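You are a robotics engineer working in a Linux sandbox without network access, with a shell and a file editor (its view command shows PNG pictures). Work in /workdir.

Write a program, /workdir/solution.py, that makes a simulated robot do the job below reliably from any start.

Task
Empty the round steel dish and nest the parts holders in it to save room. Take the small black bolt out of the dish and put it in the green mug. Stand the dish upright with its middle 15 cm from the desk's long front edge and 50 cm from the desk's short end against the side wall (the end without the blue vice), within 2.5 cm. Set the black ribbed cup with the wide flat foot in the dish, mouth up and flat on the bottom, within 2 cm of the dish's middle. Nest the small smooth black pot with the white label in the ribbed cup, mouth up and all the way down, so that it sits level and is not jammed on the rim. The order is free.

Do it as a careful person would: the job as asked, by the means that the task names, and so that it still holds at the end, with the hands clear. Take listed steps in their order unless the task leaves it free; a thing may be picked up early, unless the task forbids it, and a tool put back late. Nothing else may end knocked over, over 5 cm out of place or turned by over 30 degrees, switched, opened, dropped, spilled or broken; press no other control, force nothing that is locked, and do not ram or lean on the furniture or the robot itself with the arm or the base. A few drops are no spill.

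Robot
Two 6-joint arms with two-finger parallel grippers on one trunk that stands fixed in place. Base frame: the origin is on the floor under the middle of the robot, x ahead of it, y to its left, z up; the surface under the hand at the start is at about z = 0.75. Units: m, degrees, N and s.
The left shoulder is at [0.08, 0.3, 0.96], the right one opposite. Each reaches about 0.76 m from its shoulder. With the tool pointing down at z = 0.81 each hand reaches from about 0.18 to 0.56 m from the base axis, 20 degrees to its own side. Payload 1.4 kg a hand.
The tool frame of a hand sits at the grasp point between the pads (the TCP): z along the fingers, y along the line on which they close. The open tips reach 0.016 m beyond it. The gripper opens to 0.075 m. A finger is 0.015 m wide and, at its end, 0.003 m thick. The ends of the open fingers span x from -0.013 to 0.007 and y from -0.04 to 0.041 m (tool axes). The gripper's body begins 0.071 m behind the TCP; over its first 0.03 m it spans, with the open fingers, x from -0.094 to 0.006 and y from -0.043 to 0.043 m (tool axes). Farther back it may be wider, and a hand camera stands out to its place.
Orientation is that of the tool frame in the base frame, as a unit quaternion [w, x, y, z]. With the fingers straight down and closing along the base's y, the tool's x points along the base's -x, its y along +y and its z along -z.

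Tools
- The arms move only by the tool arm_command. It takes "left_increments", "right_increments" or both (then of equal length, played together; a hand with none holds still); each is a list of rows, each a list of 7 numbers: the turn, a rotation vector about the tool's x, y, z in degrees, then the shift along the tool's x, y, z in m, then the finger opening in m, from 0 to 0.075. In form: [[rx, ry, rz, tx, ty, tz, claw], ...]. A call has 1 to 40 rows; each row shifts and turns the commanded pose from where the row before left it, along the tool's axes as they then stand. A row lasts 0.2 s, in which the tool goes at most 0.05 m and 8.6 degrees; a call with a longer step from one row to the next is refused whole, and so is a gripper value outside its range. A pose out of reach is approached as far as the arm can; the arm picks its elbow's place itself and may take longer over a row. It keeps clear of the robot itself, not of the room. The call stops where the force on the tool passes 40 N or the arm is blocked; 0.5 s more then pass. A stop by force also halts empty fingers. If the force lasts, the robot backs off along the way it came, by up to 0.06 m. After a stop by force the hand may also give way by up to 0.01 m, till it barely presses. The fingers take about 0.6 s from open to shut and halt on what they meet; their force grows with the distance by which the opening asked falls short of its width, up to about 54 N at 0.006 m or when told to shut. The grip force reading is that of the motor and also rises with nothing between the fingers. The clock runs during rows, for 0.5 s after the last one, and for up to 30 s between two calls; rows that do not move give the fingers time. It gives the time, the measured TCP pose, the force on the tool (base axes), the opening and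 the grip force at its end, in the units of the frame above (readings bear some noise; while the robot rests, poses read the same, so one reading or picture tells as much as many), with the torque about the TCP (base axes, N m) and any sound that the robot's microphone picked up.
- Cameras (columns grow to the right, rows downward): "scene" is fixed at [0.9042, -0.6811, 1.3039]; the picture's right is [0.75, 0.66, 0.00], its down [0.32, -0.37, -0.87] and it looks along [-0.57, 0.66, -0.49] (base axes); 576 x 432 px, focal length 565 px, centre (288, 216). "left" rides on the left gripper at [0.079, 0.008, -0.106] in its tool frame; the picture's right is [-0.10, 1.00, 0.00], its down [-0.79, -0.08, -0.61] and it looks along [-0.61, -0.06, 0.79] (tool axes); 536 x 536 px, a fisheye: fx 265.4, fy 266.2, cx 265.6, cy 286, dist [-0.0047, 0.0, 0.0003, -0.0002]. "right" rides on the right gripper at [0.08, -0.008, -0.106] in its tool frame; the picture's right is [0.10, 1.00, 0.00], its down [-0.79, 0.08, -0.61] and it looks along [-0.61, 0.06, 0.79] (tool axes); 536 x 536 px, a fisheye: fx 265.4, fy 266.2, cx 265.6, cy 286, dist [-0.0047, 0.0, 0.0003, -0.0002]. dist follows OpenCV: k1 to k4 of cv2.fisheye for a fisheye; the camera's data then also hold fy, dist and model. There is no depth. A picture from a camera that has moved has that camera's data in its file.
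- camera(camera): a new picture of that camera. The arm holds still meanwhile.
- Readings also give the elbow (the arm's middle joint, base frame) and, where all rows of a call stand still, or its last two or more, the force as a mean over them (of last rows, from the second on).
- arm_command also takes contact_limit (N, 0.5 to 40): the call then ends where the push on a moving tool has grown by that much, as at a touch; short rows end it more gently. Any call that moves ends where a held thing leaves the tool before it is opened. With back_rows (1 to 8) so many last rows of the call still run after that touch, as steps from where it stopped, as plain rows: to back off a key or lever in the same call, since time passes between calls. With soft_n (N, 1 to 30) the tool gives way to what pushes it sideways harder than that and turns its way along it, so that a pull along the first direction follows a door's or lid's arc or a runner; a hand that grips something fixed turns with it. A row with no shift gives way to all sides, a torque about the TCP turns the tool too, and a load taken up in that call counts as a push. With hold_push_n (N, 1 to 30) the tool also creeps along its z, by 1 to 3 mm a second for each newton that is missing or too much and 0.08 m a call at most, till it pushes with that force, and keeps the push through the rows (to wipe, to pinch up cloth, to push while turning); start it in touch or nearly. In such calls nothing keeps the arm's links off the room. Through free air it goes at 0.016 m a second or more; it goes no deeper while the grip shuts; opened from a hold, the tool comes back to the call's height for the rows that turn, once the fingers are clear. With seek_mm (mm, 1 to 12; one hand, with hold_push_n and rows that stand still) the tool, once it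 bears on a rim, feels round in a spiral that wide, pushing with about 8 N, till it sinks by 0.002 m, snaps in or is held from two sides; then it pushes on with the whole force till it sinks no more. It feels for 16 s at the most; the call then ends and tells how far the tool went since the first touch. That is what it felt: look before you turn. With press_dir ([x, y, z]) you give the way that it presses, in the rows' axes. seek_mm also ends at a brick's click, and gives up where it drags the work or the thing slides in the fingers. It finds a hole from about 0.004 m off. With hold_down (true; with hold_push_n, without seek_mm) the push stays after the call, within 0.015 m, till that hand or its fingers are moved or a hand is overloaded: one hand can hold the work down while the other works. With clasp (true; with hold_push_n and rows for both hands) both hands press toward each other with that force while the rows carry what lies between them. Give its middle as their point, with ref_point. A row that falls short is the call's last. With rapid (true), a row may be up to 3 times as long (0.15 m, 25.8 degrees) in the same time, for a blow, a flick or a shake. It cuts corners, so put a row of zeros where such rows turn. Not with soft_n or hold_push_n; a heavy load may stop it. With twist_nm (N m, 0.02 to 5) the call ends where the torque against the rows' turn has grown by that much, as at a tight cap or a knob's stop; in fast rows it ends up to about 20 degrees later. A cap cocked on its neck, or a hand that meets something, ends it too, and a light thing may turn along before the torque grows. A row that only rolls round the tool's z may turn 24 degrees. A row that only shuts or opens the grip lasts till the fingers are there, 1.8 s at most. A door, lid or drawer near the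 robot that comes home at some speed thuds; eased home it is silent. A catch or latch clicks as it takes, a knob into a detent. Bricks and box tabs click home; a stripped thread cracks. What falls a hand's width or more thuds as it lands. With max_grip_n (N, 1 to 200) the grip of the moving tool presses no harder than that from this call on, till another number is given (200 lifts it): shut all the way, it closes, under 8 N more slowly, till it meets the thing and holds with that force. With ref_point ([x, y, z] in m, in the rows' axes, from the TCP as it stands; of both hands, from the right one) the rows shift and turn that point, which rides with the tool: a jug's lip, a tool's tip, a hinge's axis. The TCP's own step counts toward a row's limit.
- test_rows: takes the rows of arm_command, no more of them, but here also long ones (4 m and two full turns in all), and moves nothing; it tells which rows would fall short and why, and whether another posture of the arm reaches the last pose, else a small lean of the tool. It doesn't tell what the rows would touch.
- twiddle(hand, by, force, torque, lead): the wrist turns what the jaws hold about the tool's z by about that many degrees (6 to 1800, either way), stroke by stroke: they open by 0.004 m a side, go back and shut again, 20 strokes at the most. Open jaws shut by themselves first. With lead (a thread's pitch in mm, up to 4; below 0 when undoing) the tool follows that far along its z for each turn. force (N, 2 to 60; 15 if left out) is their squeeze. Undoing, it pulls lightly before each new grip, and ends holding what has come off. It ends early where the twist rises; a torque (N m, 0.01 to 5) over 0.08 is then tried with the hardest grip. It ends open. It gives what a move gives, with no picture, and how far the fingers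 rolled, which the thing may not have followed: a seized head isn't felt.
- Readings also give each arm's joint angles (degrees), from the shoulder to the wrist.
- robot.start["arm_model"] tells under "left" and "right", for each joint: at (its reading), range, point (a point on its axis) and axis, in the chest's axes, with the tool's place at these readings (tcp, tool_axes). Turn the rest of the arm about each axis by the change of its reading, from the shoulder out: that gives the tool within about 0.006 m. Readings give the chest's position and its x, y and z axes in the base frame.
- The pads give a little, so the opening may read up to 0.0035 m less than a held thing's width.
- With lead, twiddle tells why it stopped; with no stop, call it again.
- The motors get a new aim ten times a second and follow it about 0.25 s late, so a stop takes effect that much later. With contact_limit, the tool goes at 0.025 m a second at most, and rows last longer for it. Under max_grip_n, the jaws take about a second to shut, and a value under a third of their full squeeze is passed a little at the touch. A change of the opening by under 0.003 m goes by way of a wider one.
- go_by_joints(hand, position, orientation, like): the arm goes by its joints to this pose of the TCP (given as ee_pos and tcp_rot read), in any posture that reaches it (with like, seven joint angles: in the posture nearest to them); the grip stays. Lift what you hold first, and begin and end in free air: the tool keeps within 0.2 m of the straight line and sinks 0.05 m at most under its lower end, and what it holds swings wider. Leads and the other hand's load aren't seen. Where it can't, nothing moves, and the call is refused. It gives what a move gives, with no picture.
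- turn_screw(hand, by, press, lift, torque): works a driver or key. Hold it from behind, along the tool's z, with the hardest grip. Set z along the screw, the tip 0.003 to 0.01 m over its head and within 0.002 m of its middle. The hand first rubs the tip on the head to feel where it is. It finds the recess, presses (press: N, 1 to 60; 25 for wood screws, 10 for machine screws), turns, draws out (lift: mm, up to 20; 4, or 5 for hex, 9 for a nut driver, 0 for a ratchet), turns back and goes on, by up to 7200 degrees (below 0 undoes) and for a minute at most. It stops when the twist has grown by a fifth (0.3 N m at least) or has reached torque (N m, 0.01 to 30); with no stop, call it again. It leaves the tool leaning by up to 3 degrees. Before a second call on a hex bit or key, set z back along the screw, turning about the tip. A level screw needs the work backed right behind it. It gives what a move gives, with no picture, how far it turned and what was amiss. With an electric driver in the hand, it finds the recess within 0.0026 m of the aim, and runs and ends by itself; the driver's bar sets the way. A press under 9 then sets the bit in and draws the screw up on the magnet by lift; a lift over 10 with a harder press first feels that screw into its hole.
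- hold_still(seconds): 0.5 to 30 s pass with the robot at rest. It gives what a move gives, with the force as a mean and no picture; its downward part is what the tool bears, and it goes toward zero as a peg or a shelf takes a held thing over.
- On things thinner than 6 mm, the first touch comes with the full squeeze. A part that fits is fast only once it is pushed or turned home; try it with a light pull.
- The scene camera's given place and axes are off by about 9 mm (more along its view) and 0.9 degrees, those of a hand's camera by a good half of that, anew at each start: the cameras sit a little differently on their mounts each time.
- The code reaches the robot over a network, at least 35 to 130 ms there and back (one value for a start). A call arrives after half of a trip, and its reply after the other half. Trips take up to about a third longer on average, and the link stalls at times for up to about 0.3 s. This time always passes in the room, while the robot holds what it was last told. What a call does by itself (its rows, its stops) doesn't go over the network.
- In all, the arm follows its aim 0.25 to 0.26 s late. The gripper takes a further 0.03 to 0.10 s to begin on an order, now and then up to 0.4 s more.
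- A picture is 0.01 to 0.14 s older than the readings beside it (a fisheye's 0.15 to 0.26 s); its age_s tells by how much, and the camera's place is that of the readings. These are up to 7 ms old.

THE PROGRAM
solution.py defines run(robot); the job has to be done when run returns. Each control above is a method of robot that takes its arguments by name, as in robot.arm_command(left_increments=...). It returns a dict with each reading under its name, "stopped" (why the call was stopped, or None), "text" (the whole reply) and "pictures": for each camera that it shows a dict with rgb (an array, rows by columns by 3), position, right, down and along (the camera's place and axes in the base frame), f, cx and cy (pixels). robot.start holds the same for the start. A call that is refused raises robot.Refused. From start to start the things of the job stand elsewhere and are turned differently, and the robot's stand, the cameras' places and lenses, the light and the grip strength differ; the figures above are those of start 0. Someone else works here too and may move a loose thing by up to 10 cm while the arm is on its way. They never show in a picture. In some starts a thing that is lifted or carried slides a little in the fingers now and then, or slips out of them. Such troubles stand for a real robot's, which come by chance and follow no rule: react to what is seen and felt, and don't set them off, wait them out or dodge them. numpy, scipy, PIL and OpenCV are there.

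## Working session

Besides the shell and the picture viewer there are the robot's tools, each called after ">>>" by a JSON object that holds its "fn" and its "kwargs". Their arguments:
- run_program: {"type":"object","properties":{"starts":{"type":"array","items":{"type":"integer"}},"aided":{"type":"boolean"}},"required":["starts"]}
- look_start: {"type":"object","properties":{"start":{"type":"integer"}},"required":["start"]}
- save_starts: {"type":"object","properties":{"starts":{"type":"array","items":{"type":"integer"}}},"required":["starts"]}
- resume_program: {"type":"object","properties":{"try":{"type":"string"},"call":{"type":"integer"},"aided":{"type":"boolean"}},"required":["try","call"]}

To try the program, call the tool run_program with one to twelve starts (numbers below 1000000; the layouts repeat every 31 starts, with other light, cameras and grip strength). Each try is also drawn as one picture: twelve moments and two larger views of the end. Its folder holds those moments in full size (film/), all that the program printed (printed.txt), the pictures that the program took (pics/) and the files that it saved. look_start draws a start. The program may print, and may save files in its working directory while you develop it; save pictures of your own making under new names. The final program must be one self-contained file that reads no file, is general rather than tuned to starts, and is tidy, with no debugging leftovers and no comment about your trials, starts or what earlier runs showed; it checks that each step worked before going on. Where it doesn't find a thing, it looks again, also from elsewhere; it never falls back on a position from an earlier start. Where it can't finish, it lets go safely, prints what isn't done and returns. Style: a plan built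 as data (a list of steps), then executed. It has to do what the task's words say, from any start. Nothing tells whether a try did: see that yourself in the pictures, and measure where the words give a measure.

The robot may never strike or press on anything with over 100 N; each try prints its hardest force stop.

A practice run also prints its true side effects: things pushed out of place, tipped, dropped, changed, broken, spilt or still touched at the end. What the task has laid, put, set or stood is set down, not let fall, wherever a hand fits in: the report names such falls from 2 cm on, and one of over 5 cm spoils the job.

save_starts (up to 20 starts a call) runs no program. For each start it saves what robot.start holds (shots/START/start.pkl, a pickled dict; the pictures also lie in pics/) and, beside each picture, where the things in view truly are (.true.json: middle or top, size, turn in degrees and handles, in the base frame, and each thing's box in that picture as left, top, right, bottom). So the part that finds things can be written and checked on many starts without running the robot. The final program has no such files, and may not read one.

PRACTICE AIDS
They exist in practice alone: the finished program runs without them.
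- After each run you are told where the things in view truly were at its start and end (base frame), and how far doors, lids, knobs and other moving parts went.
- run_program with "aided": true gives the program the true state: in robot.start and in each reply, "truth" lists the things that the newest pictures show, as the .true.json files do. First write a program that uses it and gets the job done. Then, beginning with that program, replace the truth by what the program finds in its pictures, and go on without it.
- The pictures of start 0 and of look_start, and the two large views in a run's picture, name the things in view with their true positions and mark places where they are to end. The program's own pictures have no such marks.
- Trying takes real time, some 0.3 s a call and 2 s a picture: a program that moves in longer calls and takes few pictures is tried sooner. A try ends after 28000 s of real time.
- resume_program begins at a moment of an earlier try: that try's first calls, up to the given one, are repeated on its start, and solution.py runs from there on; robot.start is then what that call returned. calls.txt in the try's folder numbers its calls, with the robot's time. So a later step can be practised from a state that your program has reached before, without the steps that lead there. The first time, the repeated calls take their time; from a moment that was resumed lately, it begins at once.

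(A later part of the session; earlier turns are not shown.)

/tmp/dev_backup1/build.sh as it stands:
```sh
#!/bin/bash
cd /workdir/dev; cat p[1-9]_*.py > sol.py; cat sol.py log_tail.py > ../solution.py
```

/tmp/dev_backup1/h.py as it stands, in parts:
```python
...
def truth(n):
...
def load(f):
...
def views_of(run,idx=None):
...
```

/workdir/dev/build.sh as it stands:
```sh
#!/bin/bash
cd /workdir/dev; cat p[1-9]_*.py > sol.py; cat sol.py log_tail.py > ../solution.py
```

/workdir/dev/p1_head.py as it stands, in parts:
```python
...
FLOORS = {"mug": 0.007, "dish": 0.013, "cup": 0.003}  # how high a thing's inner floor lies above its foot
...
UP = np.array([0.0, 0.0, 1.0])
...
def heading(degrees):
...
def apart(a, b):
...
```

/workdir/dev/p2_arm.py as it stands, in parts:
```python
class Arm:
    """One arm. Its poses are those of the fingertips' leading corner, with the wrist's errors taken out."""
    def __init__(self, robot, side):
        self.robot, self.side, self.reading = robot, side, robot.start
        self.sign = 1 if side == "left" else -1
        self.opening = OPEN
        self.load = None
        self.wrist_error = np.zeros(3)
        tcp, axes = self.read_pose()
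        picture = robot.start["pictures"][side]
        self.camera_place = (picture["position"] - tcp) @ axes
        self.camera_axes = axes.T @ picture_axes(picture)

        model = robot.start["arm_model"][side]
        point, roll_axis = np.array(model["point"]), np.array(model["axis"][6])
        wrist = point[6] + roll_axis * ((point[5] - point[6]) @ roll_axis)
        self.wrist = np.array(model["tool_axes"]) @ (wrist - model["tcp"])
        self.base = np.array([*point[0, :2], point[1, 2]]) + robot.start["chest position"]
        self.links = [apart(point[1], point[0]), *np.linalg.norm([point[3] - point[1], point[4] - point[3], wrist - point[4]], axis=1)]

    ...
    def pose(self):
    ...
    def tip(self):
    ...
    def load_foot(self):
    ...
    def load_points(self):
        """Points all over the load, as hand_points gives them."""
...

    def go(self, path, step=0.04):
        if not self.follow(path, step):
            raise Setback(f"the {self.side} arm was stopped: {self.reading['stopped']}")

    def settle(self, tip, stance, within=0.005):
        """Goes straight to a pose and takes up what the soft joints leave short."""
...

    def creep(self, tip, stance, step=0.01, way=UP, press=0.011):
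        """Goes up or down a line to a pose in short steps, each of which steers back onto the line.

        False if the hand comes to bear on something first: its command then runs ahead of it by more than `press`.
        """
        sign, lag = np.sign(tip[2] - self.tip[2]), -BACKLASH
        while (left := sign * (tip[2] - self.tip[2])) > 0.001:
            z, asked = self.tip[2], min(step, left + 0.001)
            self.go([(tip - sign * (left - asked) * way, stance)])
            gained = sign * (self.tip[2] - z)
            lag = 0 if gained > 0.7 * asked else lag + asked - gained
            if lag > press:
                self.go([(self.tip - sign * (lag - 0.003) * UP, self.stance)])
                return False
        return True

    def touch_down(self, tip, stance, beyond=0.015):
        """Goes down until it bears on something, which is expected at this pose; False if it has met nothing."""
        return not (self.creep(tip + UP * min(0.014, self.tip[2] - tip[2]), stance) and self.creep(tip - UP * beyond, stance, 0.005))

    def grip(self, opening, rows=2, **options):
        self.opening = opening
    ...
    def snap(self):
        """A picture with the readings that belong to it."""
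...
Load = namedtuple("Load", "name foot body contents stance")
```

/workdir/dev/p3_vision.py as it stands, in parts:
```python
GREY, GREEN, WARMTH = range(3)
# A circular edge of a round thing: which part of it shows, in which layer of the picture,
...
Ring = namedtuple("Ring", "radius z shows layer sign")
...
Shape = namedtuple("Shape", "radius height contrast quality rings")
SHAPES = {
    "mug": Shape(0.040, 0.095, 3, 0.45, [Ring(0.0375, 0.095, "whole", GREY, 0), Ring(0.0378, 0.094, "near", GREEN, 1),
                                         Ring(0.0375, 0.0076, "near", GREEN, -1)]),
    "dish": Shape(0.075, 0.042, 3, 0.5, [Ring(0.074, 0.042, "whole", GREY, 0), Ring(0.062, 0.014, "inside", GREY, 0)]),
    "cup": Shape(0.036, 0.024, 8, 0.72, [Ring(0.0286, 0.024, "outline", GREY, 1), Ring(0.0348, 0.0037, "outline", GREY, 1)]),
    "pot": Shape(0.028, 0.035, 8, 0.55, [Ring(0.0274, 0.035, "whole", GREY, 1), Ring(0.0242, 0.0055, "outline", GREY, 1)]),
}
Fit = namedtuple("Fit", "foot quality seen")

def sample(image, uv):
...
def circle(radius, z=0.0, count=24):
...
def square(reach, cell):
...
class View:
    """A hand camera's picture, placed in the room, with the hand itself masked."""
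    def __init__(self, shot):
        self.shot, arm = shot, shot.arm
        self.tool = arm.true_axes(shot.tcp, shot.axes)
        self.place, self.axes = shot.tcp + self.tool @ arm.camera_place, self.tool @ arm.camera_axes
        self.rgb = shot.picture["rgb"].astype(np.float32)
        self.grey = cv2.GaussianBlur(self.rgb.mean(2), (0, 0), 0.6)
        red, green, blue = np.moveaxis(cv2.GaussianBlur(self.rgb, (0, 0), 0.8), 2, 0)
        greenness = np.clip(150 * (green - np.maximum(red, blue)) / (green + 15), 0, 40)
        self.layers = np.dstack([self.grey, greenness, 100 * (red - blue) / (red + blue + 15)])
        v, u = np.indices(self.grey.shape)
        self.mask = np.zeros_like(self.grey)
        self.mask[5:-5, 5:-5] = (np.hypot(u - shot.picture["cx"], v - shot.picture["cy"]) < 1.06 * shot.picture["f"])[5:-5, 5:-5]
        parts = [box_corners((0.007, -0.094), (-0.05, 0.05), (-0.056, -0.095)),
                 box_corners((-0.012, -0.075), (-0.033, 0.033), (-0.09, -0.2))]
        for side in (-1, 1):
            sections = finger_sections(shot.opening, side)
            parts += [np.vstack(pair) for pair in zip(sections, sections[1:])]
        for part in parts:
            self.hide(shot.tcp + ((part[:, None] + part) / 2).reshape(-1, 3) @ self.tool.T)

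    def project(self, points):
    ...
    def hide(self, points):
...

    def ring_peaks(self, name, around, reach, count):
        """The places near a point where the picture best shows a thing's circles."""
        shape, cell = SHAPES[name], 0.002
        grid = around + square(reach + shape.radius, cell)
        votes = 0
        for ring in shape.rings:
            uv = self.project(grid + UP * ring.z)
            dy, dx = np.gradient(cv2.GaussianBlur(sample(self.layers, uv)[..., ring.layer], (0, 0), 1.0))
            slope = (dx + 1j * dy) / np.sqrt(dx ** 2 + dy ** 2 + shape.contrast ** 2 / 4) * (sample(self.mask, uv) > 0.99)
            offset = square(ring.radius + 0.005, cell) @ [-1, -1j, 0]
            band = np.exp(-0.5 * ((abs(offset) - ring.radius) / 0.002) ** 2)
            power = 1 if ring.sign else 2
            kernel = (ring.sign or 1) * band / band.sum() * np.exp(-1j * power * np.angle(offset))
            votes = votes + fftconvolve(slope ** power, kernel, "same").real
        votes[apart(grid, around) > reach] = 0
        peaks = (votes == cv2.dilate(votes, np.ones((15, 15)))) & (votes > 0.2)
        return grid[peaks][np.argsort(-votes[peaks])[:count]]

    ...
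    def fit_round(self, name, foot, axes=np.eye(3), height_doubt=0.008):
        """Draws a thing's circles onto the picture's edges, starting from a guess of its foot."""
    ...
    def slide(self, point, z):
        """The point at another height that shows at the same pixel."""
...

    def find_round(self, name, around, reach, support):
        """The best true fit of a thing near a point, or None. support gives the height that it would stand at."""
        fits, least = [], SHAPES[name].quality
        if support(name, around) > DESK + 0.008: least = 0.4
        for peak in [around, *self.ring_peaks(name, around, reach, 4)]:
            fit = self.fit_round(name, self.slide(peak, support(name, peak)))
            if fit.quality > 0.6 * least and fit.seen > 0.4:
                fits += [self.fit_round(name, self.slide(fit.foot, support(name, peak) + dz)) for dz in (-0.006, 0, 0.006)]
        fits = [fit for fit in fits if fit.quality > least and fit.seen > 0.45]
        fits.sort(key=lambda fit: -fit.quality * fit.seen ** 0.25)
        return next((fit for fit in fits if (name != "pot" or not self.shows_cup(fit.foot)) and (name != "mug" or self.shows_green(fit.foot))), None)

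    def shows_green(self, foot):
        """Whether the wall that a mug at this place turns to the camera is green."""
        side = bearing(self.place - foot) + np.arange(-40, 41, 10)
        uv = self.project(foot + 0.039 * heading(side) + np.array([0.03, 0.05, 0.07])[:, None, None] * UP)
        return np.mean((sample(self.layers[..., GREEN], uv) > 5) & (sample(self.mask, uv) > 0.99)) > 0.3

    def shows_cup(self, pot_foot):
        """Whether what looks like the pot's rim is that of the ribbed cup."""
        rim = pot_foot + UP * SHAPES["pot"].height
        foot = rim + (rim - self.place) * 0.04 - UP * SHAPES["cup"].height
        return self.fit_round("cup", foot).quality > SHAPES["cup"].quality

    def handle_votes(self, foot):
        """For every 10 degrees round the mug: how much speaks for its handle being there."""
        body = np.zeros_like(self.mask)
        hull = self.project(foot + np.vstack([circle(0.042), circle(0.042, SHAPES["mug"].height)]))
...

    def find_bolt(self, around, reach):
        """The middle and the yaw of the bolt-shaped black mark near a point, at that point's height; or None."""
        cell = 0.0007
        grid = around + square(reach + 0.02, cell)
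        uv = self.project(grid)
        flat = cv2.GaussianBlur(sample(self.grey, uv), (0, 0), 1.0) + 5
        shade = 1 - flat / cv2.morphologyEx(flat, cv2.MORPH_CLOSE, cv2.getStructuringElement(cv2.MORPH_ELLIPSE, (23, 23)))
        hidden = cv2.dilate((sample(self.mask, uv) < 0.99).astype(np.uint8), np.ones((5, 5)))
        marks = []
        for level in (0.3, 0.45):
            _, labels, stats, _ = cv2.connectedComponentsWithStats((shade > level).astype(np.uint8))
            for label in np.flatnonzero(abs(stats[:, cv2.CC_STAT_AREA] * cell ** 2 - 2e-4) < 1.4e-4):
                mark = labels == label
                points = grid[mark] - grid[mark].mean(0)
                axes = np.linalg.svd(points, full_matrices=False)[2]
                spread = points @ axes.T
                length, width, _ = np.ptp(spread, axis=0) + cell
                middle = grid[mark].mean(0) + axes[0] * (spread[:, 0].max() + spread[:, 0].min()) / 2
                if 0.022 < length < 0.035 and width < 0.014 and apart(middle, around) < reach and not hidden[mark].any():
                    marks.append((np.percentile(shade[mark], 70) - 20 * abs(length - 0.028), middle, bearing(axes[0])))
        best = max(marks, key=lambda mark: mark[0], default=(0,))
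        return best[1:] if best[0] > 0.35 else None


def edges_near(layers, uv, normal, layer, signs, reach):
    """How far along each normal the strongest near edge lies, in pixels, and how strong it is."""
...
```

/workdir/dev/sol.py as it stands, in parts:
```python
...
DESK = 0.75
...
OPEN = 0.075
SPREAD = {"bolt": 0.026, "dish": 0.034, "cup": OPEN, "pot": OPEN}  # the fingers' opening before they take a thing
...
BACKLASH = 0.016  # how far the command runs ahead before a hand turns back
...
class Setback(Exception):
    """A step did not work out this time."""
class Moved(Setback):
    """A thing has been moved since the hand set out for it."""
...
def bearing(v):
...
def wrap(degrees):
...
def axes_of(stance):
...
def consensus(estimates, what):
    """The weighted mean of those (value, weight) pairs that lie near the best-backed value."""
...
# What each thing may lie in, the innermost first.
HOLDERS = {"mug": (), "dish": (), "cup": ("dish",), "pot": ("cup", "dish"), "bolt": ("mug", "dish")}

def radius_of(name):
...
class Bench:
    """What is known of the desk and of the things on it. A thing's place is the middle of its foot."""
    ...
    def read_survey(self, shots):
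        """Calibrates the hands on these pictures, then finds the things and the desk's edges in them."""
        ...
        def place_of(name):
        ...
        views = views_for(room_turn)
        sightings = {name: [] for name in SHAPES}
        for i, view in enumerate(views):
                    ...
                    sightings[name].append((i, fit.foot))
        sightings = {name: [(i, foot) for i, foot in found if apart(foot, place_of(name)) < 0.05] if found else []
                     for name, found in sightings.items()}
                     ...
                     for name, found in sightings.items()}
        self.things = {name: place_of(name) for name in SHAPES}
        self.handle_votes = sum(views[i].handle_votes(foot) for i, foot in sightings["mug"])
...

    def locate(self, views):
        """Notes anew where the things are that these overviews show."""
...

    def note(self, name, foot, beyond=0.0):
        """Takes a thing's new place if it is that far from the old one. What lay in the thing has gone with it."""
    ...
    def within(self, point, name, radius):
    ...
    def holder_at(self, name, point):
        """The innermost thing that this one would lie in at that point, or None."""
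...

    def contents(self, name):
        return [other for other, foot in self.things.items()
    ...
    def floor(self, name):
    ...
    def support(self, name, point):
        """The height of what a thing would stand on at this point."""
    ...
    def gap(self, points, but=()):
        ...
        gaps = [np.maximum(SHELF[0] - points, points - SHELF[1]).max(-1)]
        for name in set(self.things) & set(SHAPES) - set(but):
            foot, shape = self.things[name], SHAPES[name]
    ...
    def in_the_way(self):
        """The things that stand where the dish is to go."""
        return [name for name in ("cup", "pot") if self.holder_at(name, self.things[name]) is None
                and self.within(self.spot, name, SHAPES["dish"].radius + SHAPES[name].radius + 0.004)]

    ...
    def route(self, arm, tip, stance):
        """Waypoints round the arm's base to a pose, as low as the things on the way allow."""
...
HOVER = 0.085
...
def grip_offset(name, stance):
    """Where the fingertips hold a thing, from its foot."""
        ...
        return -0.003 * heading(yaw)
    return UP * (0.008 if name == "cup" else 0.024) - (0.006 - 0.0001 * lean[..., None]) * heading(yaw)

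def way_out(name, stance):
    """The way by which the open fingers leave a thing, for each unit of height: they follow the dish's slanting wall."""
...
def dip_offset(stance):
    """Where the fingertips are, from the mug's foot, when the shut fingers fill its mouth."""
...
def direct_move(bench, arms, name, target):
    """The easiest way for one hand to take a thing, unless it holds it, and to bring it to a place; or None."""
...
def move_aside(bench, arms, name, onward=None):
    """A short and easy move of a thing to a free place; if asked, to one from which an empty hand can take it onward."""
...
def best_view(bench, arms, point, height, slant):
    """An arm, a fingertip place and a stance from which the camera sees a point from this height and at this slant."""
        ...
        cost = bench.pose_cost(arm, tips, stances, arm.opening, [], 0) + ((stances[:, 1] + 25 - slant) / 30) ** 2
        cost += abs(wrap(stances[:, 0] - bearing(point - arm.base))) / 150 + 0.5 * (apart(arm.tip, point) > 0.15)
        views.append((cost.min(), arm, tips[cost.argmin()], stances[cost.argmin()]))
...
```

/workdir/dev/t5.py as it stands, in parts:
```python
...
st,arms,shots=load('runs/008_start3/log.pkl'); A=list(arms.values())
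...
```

```bash
cd /workdir && python3 - <<'EOF'
p='dev/p3_vision.py'; s=open(p).read()
s=s.replace("GREY, GREEN, WARMTH = range(3)","GREY, SHADE, GREEN, WARMTH = range(4)")
a=s.index('    "cup": Shape('); b=s.index("Fit = namedtuple")
s=s[:a]+'''    "cup": Shape(0.036, 0.024, 5, 0.58, [Ring(0.0286, 0.024, "outline", SHADE, 1), Ring(0.0348, 0.0037, "outline", SHADE, 1)]),
    "pot": Shape(0.028, 0.035, 5, 0.5, [Ring(0.0274, 0.035, "whole", SHADE, 1), Ring(0.0242, 0.0055, "outline", SHADE, 1)]),
}
# The pot all the way down in the cup.
SHAPES["nest"] = Shape(0.036, 0.038, 5, 0.55, [Ring(0.0274, 0.038, "outline", SHADE, 1), *SHAPES["cup"].rings])
BLACK = ("cup", "pot", "nest")
'''+s[b:]
s=s.replace("np.dstack([self.grey, greenness,","np.dstack([self.grey, 40 * np.log(self.grey + 10), greenness,")
a=s.index("    def find_round(self"); b=s.index("    def shows_green(self")
s=s[:a]+'''    def best_fit(self, name, top, support):
        """The best fit of a thing whose top shows where this point does."""
        height = SHAPES[name].height
        fits = [self.fit_round(name, self.slide(top, support + height + dz) - UP * height) for dz in (-0.006, 0, 0.006)]
        return max(fits, key=lambda fit: fit.quality)

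    def find_round(self, name, around, reach, support, rivals=BLACK):
        """The best true fit of a thing near a point, or None. support gives the height that it would stand at."""
        shape, fits = SHAPES[name], []
        for peak in [around, *self.ring_peaks(name, around, reach, 4)]:
            fit = self.fit_round(name, self.slide(peak, support(name, peak)))
            if fit.quality > 0.6 * shape.quality and fit.seen > 0.4:
                fits.append(self.best_fit(name, fit.foot + UP * shape.height, support(name, peak)))
        for fit in sorted(fits, key=lambda fit: -fit.quality * fit.seen ** 0.25):
            if fit.quality < shape.quality or fit.seen < 0.45 or (name == "mug" and not self.shows_green(fit.foot)):
                continue
            if name not in rivals or all(self.best_fit(rival, fit.foot + UP * shape.height, support(rival, fit.foot)).quality < fit.quality
                                         for rival in rivals if rival != name):
                return fit
        return None

'''+s[b:]
a=s.index("    def shows_cup(self"); b=s.index("    def handle_votes(self")
s=s[:a]+s[b:]
a=s.index("    def find_bolt(self"); b=s.index("def edges_near(")
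s=s[:a]+'''    def find_bolt(self, around, reach):
        """The darkest bolt-sized bar near a point, at that point's height: how much darker it is, its middle and its yaw."""
        cell = 0.0008
        grid, patch = around + square(reach + 0.02, cell), square(0.02, cell)
        uv = self.project(grid)
        shade = sample(self.layers[..., SHADE], uv)
        hidden = cv2.dilate((sample(self.mask, uv) < 0.99).astype(np.uint8), np.ones((15, 15))) > 0
        bars = []
        for yaw in range(0, 180, 6):
            along, across = patch @ heading(yaw), patch @ heading(yaw + 90)

            def mean(x, y, half_length, half_width):
                box = (abs(along - x) < half_length) & (abs(across - y) < half_width)
                return cv2.filter2D(shade, -1, box / box.sum())

            bar = np.max([mean(x, 0, 0.004, 0.0012) for x in (-0.008, 0, 0.008)], 0)
            sides = [mean(0, y, 0.009, 0.0012) for y in (-0.0062, 0.0062)]
            ends = [mean(x, 0, 0.0015, 0.002) for x in (-0.0175, 0.0175)]
            contrast = np.where(hidden | (apart(grid, around) > reach), 0, np.min(sides + ends, 0) - bar)
            best = np.unravel_index(contrast.argmax(), contrast.shape)
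            bars.append((contrast[best], grid[best], yaw))
        return max(bars, key=lambda bar: bar[0])


'''+s[b:]
open(p,'w').write(s)
EOF
dev/build.sh; cat > dev/t9.py <<'EOF'
from h import *
for run in sys.argv[1:]:
    V=views_of(run); n=int(run.split('start')[1]); T=truth(n)
    for i,v in V.items():
        if 'survey' in v.r['where'] or 'look_round' in v.r['where'] or v.load: continue
        th=v.r['things']; b=v.T.get('bolt'); o=f"{run[5:]} {i} "
        for h,reach in(('dish',.06),('mug',.024)):
            c=th[h]+UP*(FLOORS[h]+.0035)
            if apart(c,v.place)<(.2 if h=='dish' else .03):
                q,p,y=v.find_bolt(c,reach); has=b is not None and apart(b,c)<reach+.01
                o+=f"{h} {'HAS' if has else 'no '} q{q:.0f} "+(f"{np.round((p-b)[:2]*1000)} y{y} " if has else '')
        q,p,y=v.find_bolt(np.array([*v.arm.tip[:2],.7535]),.15); o+=f" | desk q{q:.0f} {np.round(p[:2]*1000)}" if q>20 else ''
        if len(o)>16: print(o)
EOF
python3 dev/t9.py runs/009_start0 runs/011_start0 runs/011_start3
```

```text
009_start0 7 dish HAS q28 [2. 3.] y90  | desk q27 [513. -83.]
009_start0 8 dish HAS q25 [ 4. -2.] y90 
009_start0 9 dish HAS q20 [2. 3.] y114 
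009_start0 16  | desk q20 [ 547. -403.]
009_start0 17  | desk q25 [ 548. -413.]
009_start0 18  | desk q44 [ 516. -401.]
009_start0 19 dish no  q17 
009_start0 20 dish no  q8 
009_start0 21 dish no  q8 
009_start0 26 dish no  q10 
009_start0 27 dish no  q16 
009_start0 28 dish no  q14  | desk q37 [545. 235.]
009_start0 29 dish no  q17  | desk q44 [539. 238.]
009_start0 30 dish no  q12  | desk q49 [542. 232.]
011_start0 7 dish HAS q32 [4. 2.] y90  | desk q29 [515. -82.]
011_start0 8 dish HAS q28 [3. 3.] y90  | desk q25 [512. -77.]
011_start0 9 dish HAS q12 [-56.  12.] y84 
011_start0 13  | desk q22 [ 530. -393.]
011_start0 14 mug HAS q28 [2. 1.] y42  | desk q26 [ 492. -308.]
011_start0 15 dish no  q12  | desk q21 [328.  -8.]
011_start0 16 dish no  q8 
011_start0 17 dish no  q8 
011_start0 20 dish no  q9 
011_start0 21 dish no  q9 
011_start0 22 dish no  q7  | desk q44 [550. 232.]
011_start0 23 dish no  q8  | desk q43 [543. 232.]
011_start0 24 dish no  q9  | desk q49 [537. 241.]
011_start0 28 dish no  q31  | desk q27 [525.  57.]
011_start0 29 dish no  q22  | desk q24 [524.  58.]
011_start0 30  | desk q28 [344. 225.]
011_start0 31  | desk q27 [332. 282.]
011_start0 33  | desk q25 [460. 257.]
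011_start0 34  | desk q26 [459. 250.]
011_start0 41 dish no  q30  | desk q29 [531.  55.]
011_start0 42 dish no  q32  | desk q32 [534.  54.]
011_start0 43 dish no  q36  | desk q36 [535.  54.]
011_start0 44 dish no  q36  | desk q27 [532. 127.]
011_start3 7 dish HAS q55 [ -1. -10.] y90  | desk q52 [561. -42.]
011_start3 8 dish HAS q52 [  0. -13.] y90  | desk q44 [561. -41.]
011_start3 9 dish HAS q7 [45. 21.] y102  | desk q22 [706. -73.]
011_start3 14 dish no  q5 mug HAS q46 [-2. -6.] y48  | desk q47 [ 489. -199.]
011_start3 15 dish no  q10 
011_start3 16 dish no  q10 
011_start3 17 dish no  q10  | desk q20 [510.  16.]
011_start3 20 dish no  q10  | desk q20 [514. 188.]
011_start3 21 dish no  q8 
011_start3 22 dish no  q8  | desk q35 [583. 281.]
011_start3 23 dish no  q10  | desk q51 [580. 281.]
011_start3 24 dish no  q9  | desk q43 [572. 286.]
```

```bash
cd /workdir && python3 - <<'EOF'
p='dev/p2_arm.py'; s=open(p).read()
a=s.index("    def creep(self"); b=s.index("    def touch_down(self")
s=s[:a]+'''    def creep(self, tip, stance, step=0.01, way=UP, press=0.011):
        """Goes up or down a line to a pose in short steps, each of which steers back onto the line.

        False if the hand comes to bear on something first. That shows in its command running ahead of it
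        by more than `press`; the hand then eases off till it barely presses.
        """
        sign = np.sign(tip[2] - self.tip[2])
        lag, slack = np.zeros(6), 0 if sign == self.sense else BACKLASH
        while (left := sign * (tip[2] - self.tip[2])) > 0.001:
            asked = min(step, left + 0.001)
            goal = tip - sign * (left - asked) * way
            self.go([(goal, stance)], sense=sign)
            lag += np.r_[goal - self.tip, wrap(stance - self.stance)]
            if sign * (goal[2] - self.tip[2]) < 0.3 * asked:
                lag, slack = np.zeros(6), 0
            if sign * lag[2] > press + slack:
                self.go([(self.tip - lag[:3] + sign * (slack + 0.003) * UP, self.stance - lag[3:])], sense=sign)
                return False
        return True

'''+s[b:]
s=s.replace('''    def go(self, path, step=0.04):
''','''    def go(self, path, step=0.04, sense=0):
        self.sense = sense
''')
s=s.replace("        self.load = None\n","        self.load = None\n        self.sense = 0  # whether it last crept up (1) or down (-1)\n",1)
s=s.replace("        self.sign = 1 if side == \"left\" else -1\n","")
s=s.replace('''        return not (self.creep(tip + UP * min(0.014, self.tip[2] - tip[2]), stance) and self.creep(tip - UP * beyond, stance, 0.005))''',
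'''        near = tip + UP * min(0.014, self.tip[2] - tip[2])
        return not (self.creep(near, stance) and self.creep(tip - UP * beyond, stance, 0.005))''')
open(p,'w').write(s)

p='dev/p3_vision.py'; s=open(p).read()
s=s.replace('BLACK = ("cup", "pot", "nest")\n','ROUND = ("mug", "dish", "cup", "pot")\n').replace("rivals=BLACK","rivals=()")
s=s.replace('''        """The best true fit of a thing near a point, or None. support gives the height that it would stand at."""''','''        """The best true fit of a thing near a point that none of its rivals explains better, or None.

        support gives the height that a thing would stand at.
        """''')
s=s.replace('''    def ring_peaks(self''','''    def hide_round(self, name, foot):
        shape = SHAPES[name]
        self.hide(foot + np.vstack([circle(shape.radius + 0.002, z) for z in (0, shape.height)]))

    def ring_peaks(self''')
open(p,'w').write(s)

p='dev/p5_bench.py'; s=open(p).read()
s=s.replace('"pot": ("cup", "dish"),','"nest": ("dish",), "pot": ("cup", "dish"),')
a=s.index("        sightings = {name: [] for name in SHAPES}"); b=s.index("        sightings = {name: [(i, foot) for i, foot in found if")
s=s[:a]+'''        sightings = {name: [] for name in ROUND}
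        for i, view in enumerate(views):
            for name, foot in self.sightings(view, ROUND, anywhere=True):
                sightings[name].append((i, foot))
'''+s[b:]
s=s.replace("self.things = {name: place_of(name) for name in SHAPES}","self.things = {name: place_of(name) for name in ROUND}")
a=s.index("    def locate(self"); b=s.index("    def note(self")
s=s[:a]+'''    def sightings(self, view, names, anywhere=False):
        """Yields the name and the place of each of these things that a picture shows, as a rule near where it was."""
        def find(name, rivals=()):
            if anywhere:
                return view.find_round(name, view.place + UP * (DESK - view.place[2]), 0.48, self.support, rivals)
            return view.find_round(name, self.things["cup" if name == "nest" else name], 0.13, self.support, rivals)

        black = [name for name in names if name in ("cup", "pot")]
        for name in names:
            if name not in black and (fit := find(name)):
                yield name, fit.foot
        rivals = black + ["nest"] * (len(black) == 2)
        feet = {name: fit.foot for name in black if (fit := find(name, rivals))}
        if len(feet) < len(black) == 2 and (fit := find("nest", rivals)):
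            feet = {"cup": fit.foot, "pot": fit.foot + UP * FLOORS["cup"]}
        yield from feet.items()

    def locate(self, views):
        """Notes anew where the things are that these overviews show."""
        seen = [(view, dict(self.sightings(view, ROUND, anywhere=True))) for view in views]
        for name in ROUND:
            found = [(feet[name], np.linalg.norm(feet[name] - view.place) ** -4) for view, feet in seen if name in feet]
            if found:
                self.note(name, consensus(found, name), 0.025)

'''+s[b:]
s=s.replace("for name in set(self.things) & set(SHAPES) - set(but):","for name in set(self.things) & set(ROUND) - set(but):")
s=s.replace('''        return [name for name in ("cup", "pot") if self.holder_at(name, self.things[name]) is None
                and self.within(self.spot, name, SHAPES["dish"].radius + SHAPES[name].radius + 0.004)]''','''        return [name for name in ("cup", "pot") if self.within(self.spot, name, 0.107) and not self.holder_of(name)]''')
s=s.replace('''    def contents(self''','''    def holder_of(self, name):
        return self.holder_at(name, self.things[name]) if name in self.things else None

    def contents(self''')
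s=s.replace('(0.008 if name == "cup" else 0.024)','(0.009 if name == "cup" else 0.024)')
s=s.replace("cost += abs(wrap(stances[:, 0] - bearing(point - arm.base))) / 150 + 0.5 * (apart(arm.tip, point) > 0.15)","cost += abs(wrap(stances[:, 0] - bearing(point - arm.base))) / 80 + 0.7 * (apart(arm.tip, point) > 0.15)")
open(p,'w').write(s)
EOF
cat > dev/p6_job.py <<'EOF'
# Fingertip places and yaws from which the hands see the desk. Each hand waits at its last one.
LOOKOUTS = {"left": [(0.29, 0.14, 1.00, -35), (0.27, 0.25, 1.01, 10), (0.26, 0.22, 1.01, -10)],
            "right": [(0.29, -0.15, 1.00, 35), (0.27, -0.44, 1.00, -50), (0.31, -0.33, 1.00, -10), (0.26, -0.27, 1.01, 10)]}
# How they are shifted from one round of looking to the next.
LOOKOUT_SHIFTS = [(0, 0, 0, 0), (0.05, 0.03, -0.02, 15), (0.04, -0.03, 0.02, -15)]


class Job:
    def __init__(self, robot):
        self.arms = [Arm(robot, "left"), Arm(robot, "right")]
        self.bench = Bench()
        self.busy = None  # the arm that is out over the desk
        self.rounds, self.survey_shots = 0, []
        self.bolt_hint = None  # where the bolt is likely to be while it is out of sight
        self.fallen = set()  # the things that have slipped out and not been set down since
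        self.inspected = False

    # Moving and looking

    def travel(self, arm, tip, stance):
        if self.busy is not arm:
            self.park()
        self.busy, self.inspected = arm, False
        path = self.bench.route(arm, tip, stance)
        if path[0][0][2] > arm.tip[2] + 0.005:
            arm.creep(*path[0], step=0.02)
        arm.go(path[1:])
        arm.settle(tip, stance)

    def park(self):
        if arm := self.busy:
            *tip, yaw = LOOKOUTS[arm.side][-1]
            self.travel(arm, np.array(tip), (yaw, 0, 0))
            if arm.opening < OPEN:
                arm.grip(OPEN)
            self.busy = None

    def look_round(self):
        """Pictures from all lookouts."""
        shift, shots = LOOKOUT_SHIFTS[self.rounds % len(LOOKOUT_SHIFTS)], []
        self.rounds += 1
        for arm in self.arms:
            for *tip, yaw in np.add(LOOKOUTS[arm.side], shift):
                self.travel(arm, np.array(tip), (yaw, 0, 0))
                shots.append(arm.snap())
        return shots

    def look(self, arm, *wanted):
        """Takes a picture and notes where the wanted things are, and any other that has been moved. Returns what it saw."""
        bench, view = self.bench, View(arm.snap())
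        held = [name for hand in self.arms if hand.load for name in (hand.load.name, *hand.load.contents)]
        if arm.load:
            self.gauge(arm, view)
            tip, axes = arm.pose()
            view.hide(tip + arm.load_points() @ axes.T)
        seen = set()
        for name, foot in bench.sightings(view, [name for name in ROUND if name not in held]):
            bench.note(name, foot, 0 if name in wanted else 0.01 + 0.08 * apart(foot, view.place))
            seen.add(name)
        if "bolt" in wanted and bench.find_bolt(view, bench.things.get("bolt", self.bolt_hint)):
            seen.add("bolt")
        return seen

    def sight(self, arm, *names):
        """Sees these things from close by. If one does not show, the waiting hand looks whether it has been moved."""
        before = dict(self.bench.things)
        for name in set(names) - self.look(arm, *names):
            self.look(next(other for other in self.arms if other is not arm))
            if not self.bench.within(before[name], name, 0.02):
                raise Moved(f"the {name} is not where it was")
            raise Setback(f"the {name} was not seen from close by")

    def gauge(self, arm, view):
        """Notes where a held cup or pot sits in the fingers."""
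        if arm.load.name in ("cup", "pot"):
            tip, axes = arm.pose()
            foot = arm.load_foot()
            fit = view.find_round("nest" if arm.load.contents else arm.load.name, foot, 0.015, lambda *_: foot[2])
            print("gauge", fit and (np.round((fit.foot - foot) * 1000), round(float(fit.quality), 2)))
            if fit and np.linalg.norm(fit.foot - foot) < 0.02:
                arm.load = arm.load._replace(foot=(fit.foot - tip) @ axes)

    def approach(self, arm, name, offset, stance, heights):
        """Brings the fingertips down over a point that lies at an offset from a thing, with a look at each height."""
        bench = self.bench
        for height, go, leeway in zip(heights, (self.travel, Arm.creep), (0.025, 0.015)):
            aim = bench.things[name]
            go(arm, aim + offset + UP * height, stance)
            self.sight(arm, name)
            if not bench.within(aim, name, leeway):
                raise Moved(f"the {name} is not where it was")

    # Taking and setting down

    def take(self, arm, name, stance):
        bench = self.bench
        offset, way = grip_offset(name, stance), way_out(name, stance)
        if arm.opening != SPREAD[name]:
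            arm.grip(SPREAD[name])
        self.approach(arm, name, offset + 0.035 * (way - UP), stance, (HOVER, 0.038))
        tip = bench.things[name] + offset
        if name == "bolt":
            if abs(wrap(2 * (stance[0] - bench.bolt_yaw))) > 90:
                raise Moved("the bolt has turned")
            arm.touch_down(tip, stance)
            arm.grip(0.012)
            arm.touch_down(tip, stance)
        elif not arm.creep(tip, stance, way=way) and arm.tip[2] > tip[2] + 0.005:
            raise Setback(f"the fingers landed on something before they were round the {name}")
        arm.grip(0.0)
        tip, axes = arm.pose()
        foot = bench.things[name] + (tip - offset - bench.things[name]) * [1, 1, 0]
        body = np.vstack([circle(radius_of(name), z) for z in (0, SHAPES[name].height if name in SHAPES else 0.006)])
        arm.load = Load(name, (foot - tip) @ axes, body @ axes, bench.contents(name), stance)
        if not arm.holds:
            self.release(arm)
            raise Setback(f"the fingers did not get hold of the {name}")
        arm.creep(tip + UP * 0.018, stance)
        if name in ("cup", "pot"):
            self.look(arm)

    def release(self, arm):
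        """Opens the fingers and draws them up clear of the thing."""
        name, stance = arm.load.name, arm.stance
        self.bench.note(name, arm.load_foot())
        self.fallen -= {name, *arm.load.contents}
        arm.load = None
        arm.grip(SPREAD[name])
        tip, way = arm.tip, way_out(name, stance)
        arm.creep(tip + 0.03 * way, stance, way=way)
        arm.creep(tip + 0.03 * way + UP * 0.03, stance, step=0.02)

    def set_down(self, arm, target, stance):
        bench, name = self.bench, arm.load.name
        holder = bench.holder_at(name, target)
        if holder:
            self.approach(arm, holder, UP * FLOORS[holder] - axes_of(stance) @ arm.load.foot, stance, (0.047,))
            target = bench.floor(holder)
        else:
            self.travel(arm, target - axes_of(stance) @ arm.load.foot + UP * 0.025, stance)
        tip = target - axes_of(stance) @ arm.load.foot
        if holder == "cup":
            self.feel_into_cup(arm, tip, stance)
        elif not arm.touch_down(tip, stance) or arm.tip[2] > tip[2] + 0.018:
            raise Setback(f"the {name} did not come to stand where it should")
        print("set", name, np.round((arm.tip - tip) * 1000))
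        self.release(arm)
        self.sight(arm, name, *(other for other in HOLDERS[name] if bench.within(target, other, 0.03)))

    def feel_into_cup(self, arm, tip, stance):
        """Lowers the pot into the cup. Where it bears on the rim, it tries a little to each side."""
        arm.creep(tip + UP * 0.026, stance, step=0.006)
        for nudge in [0 * UP, 0 * UP, *0.003 * heading(stance[0] + np.array([180, 0, 90, -90]))]:
            arm.creep(tip + nudge - UP * 0.012, stance, step=0.004)
            if arm.tip[2] < tip[2] + 0.005:
                return
            print("rim", np.round((arm.tip - tip) * 1000))
        raise Setback("the pot did not go down into the cup")

    def drop_in_mug(self, arm, stance):
        """Reaches into the mug as far as the fingers fit, and lets go of the bolt."""
        bench, offset = self.bench, dip_offset(stance)
        self.approach(arm, "mug", offset, stance, (HOVER, 0.068))
        tip = bench.things["mug"] + offset
        if arm.creep(tip + UP * 0.016, stance):
            arm.creep(tip, stance, step=0.005, press=0.008)
        if arm.tip[2] > tip[2] + 0.01:
            raise Setback("the fingers did not get down into the mug")
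        arm.load = None
        self.lose_bolt(bench.floor("mug"))
        arm.grip(0.011, rows=3)
        arm.grip(0.0)
        arm.creep(tip + UP * 0.03, stance, step=0.007)
        arm.creep(tip + UP * HOVER, stance, step=0.02)
        self.look(arm, "mug")

    def lose_bolt(self, hint):
        self.bench.things.pop("bolt", None)
        self.bolt_hint = hint

    def play(self, name, move):
        print(name, move.arm.side, round(move.cost, 1), move.pick, move.place)
        if not move.arm.load:
            self.take(move.arm, name, move.pick)
        if self.bench.holder_at(name, move.target) == "mug":
            self.drop_in_mug(move.arm, move.place)
        else:
            self.set_down(move.arm, move.target, move.place)

    def free_hands(self, but=None):
        """Sets whatever a hand holds down at a free place."""
        for arm in self.arms:
            if arm.load and arm.load.name != but:
                self.play(arm.load.name, move_aside(self.bench, self.arms, arm.load.name))

    # The plan's steps and their checks

    def survey(self):
        self.survey_shots += self.look_round()
        self.bench.read_survey(self.survey_shots)
        self.bolt_hint = self.bench.floor("dish")

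    def surveyed(self):
        return self.bolt_hint is not None

    def find_bolt(self):
        """Looks into the dish, into the mug and over the desk, beginning where the bolt is likeliest to be."""
        bench, hint = self.bench, self.bolt_hint
        desk = hint * [1, 1, 0] + UP * DESK + np.vstack([circle(0.05, count=3), circle(0.16, count=4)])
        places = [bench.floor("dish"), bench.floor("mug"), *(place for place in desk if not bench.holder_at("bolt", place))]
        for place in sorted(places, key=lambda place: apart(place, hint)):
            holder = bench.holder_at("bolt", place)
            if view := best_view(bench, self.arms, place, *((0.235, 0) if holder == "mug" else (0.2, 20))):
                self.travel(*view)
                self.bolt_hint = place
                if "bolt" in self.look(view[0], "bolt", holder):
                    return
        self.bolt_hint = hint
        raise Setback("the bolt was not seen")

    def bolt_found(self):
        return "bolt" in self.bench.things

    def clear_spot(self):
        name = self.bench.in_the_way()[0]
        self.free_hands(but=name)
        self.play(name, move_aside(self.bench, self.arms, name))

    def spot_clear(self):
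        return not self.bench.in_the_way() or self.placed("dish")

    def target(self, name):
        return self.bench.spot if name == "dish" else self.bench.floor(HOLDERS[name][0])

    def bring(self, name):
        """Carries a thing to where it belongs or, if no one hand reaches both places, to a free place on the way."""
        bench, target = self.bench, self.target(name)
        self.free_hands(but=name)
        self.play(name, direct_move(bench, self.arms, name, target) or move_aside(bench, self.arms, name, target))

    def placed(self, name):
        held = {arm.load.name for arm in self.arms if arm.load}
        if name in held | self.fallen:
            return False
        in_use = name == "dish" and (held or self.bench.contents("dish"))
        return self.bench.within(self.target(name), name, 0.02 if in_use else LEEWAY[name])

    def inspect(self):
        self.park()
        for arm in self.arms:
            self.look(arm)
        self.inspected = True

    def is_inspected(self):
        return self.inspected

    def recover(self):
        """After a setback: draws back, sets down what is still held, and looks where everything is."""
        if not self.surveyed():
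            return
        self.let_go()
        self.bench.locate([View(shot) for shot in self.look_round()])

    def let_go(self):
        bench, arm = self.bench, self.busy
        if arm is None:
            return
        if arm.load and not arm.holds:
            name, foot, arm.load = arm.load.name, arm.load_foot(), None
            foot[2] = bench.support(name, foot)
            if name == "bolt":
                self.lose_bolt(foot)
            else:
                bench.note(name, foot)
                self.fallen.add(name)
        arm.creep(arm.tip + UP * max(0.03, DESK + 0.06 - arm.tip[2]), arm.stance)
        self.free_hands()


LEEWAY = {"bolt": 0.032, "dish": 0.012, "cup": 0.014, "pot": 0.006}  # how far from its target a thing may be seen
TRIES = 6

# A step is taken, with its arguments, while its check fails, provided that the steps it needs are done.
Step = namedtuple("Step", "key text action check arguments needs")
PLAN = [
    Step("survey", "survey the desk", Job.survey, Job.surveyed, (), ()),
    Step("find", "see where the bolt is", Job.find_bolt, Job.bolt_found, (), ("survey",)),
    Step("bolt", "put the bolt in the mug", Job.bring, Job.placed, ("bolt",), ("find",)),
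    Step("clear", "clear the dish's spot", Job.clear_spot, Job.spot_clear, (), ("survey",)),
    Step("dish", "stand the dish on its spot", Job.bring, Job.placed, ("dish",), ("clear",)),
    Step("cup", "set the ribbed cup in the dish", Job.bring, Job.placed, ("cup",), ("dish",)),
    Step("pot", "nest the pot in the cup", Job.bring, Job.placed, ("pot",), ("cup",)),
    Step("inspect", "draw back and look over the result", Job.inspect, Job.is_inspected, (), ("survey",)),
]


def steps_done(job):
    done = set()
    for step in PLAN:
        if done.issuperset(step.needs) and step.check(job, *step.arguments):
            done.add(step.key)
    return done


def attempt(job, what, action, *arguments):
    """Runs an action; returns the trouble that it met, if any."""
    try:
        action(job, *arguments)
    except (Setback, job.arms[0].robot.Refused) as trouble:
        print(f"Setback while trying to {what}: {trouble}")
        return trouble
    return None


def run(robot):
    job, tries = Job(robot), Counter()
    while True:
        done = steps_done(job)
        step = next((step for step in PLAN if step.key not in done and done.issuperset(step.needs) and tries[step] < TRIES), None)
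        if step is None:
            break
        tries[step] += 1
        trouble = attempt(job, step.text, step.action, *step.arguments)
        if trouble and not isinstance(trouble, Moved):
            attempt(job, "recover", Job.recover)
    attempt(job, "let go", Job.let_go)
    attempt(job, "draw back", Job.park)
    print("\n".join(f"Not done: {step.text}" for step in PLAN if step.key not in done) or "All done.")
EOF
python3 - <<'EOF'
p='/workdir/dev/p5_bench.py'; s=open(p).read()
s=s.replace('''    def locate(self''','''    def find_bolt(self, view, near):
        """Notes where the bolt is if a picture shows it in what holds this point, or else on the desk round it."""
        holder = self.holder_at("bolt", near)
        for name in ROUND:
            if name != holder:
                view.hide_round(name, self.things[name])
        around, reach, least = (self.floor(holder), SHAPES[holder].radius - 0.013, 18) if holder else (near, 0.1, 32)
        contrast, middle, yaw = view.find_bolt(around + UP * 0.0035, reach)
        print("bolt in", holder, round(contrast))
        if contrast > least and middle @ self.inward > self.front:
            self.things["bolt"], self.bolt_yaw = middle - UP * 0.0035, yaw
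            return True
        return False

    def locate(self''')
open(p,'w').write(s)
EOF
dev/build.sh; python3 -m pyflakes dev/sol.py 2>&1 | head; python3 dev/t5.py | head -3
```

```text
python3.13: No module named pyflakes
0 r 0.4 [90 10 -5]>[ 0 20  0] | [ 80 -10   0] | l 0.3 [-80  20  22]>-60 | l 0.3 [-10  20   0]>-30 | l 0.1 [-10  20   0]>-20 0.3
1 r 0.5 [90 10 -5]>[ 0 20  0] | [100 -10   0] | l 0.3 [-80  20  22]>-60 | l 0.3 [-20  20   0]>-40 | l 0.1 [ 0 20  0]>-20 0.2
2 r 0.4 [90 10 -5]>[-10  20   0] | [-120  -10    0] | l 0.3 [-80  20  22]>-60 | l 0.5 [ 0 25  0]>-20 | l 0.1 [-10  20   0]>-30 0.2
```

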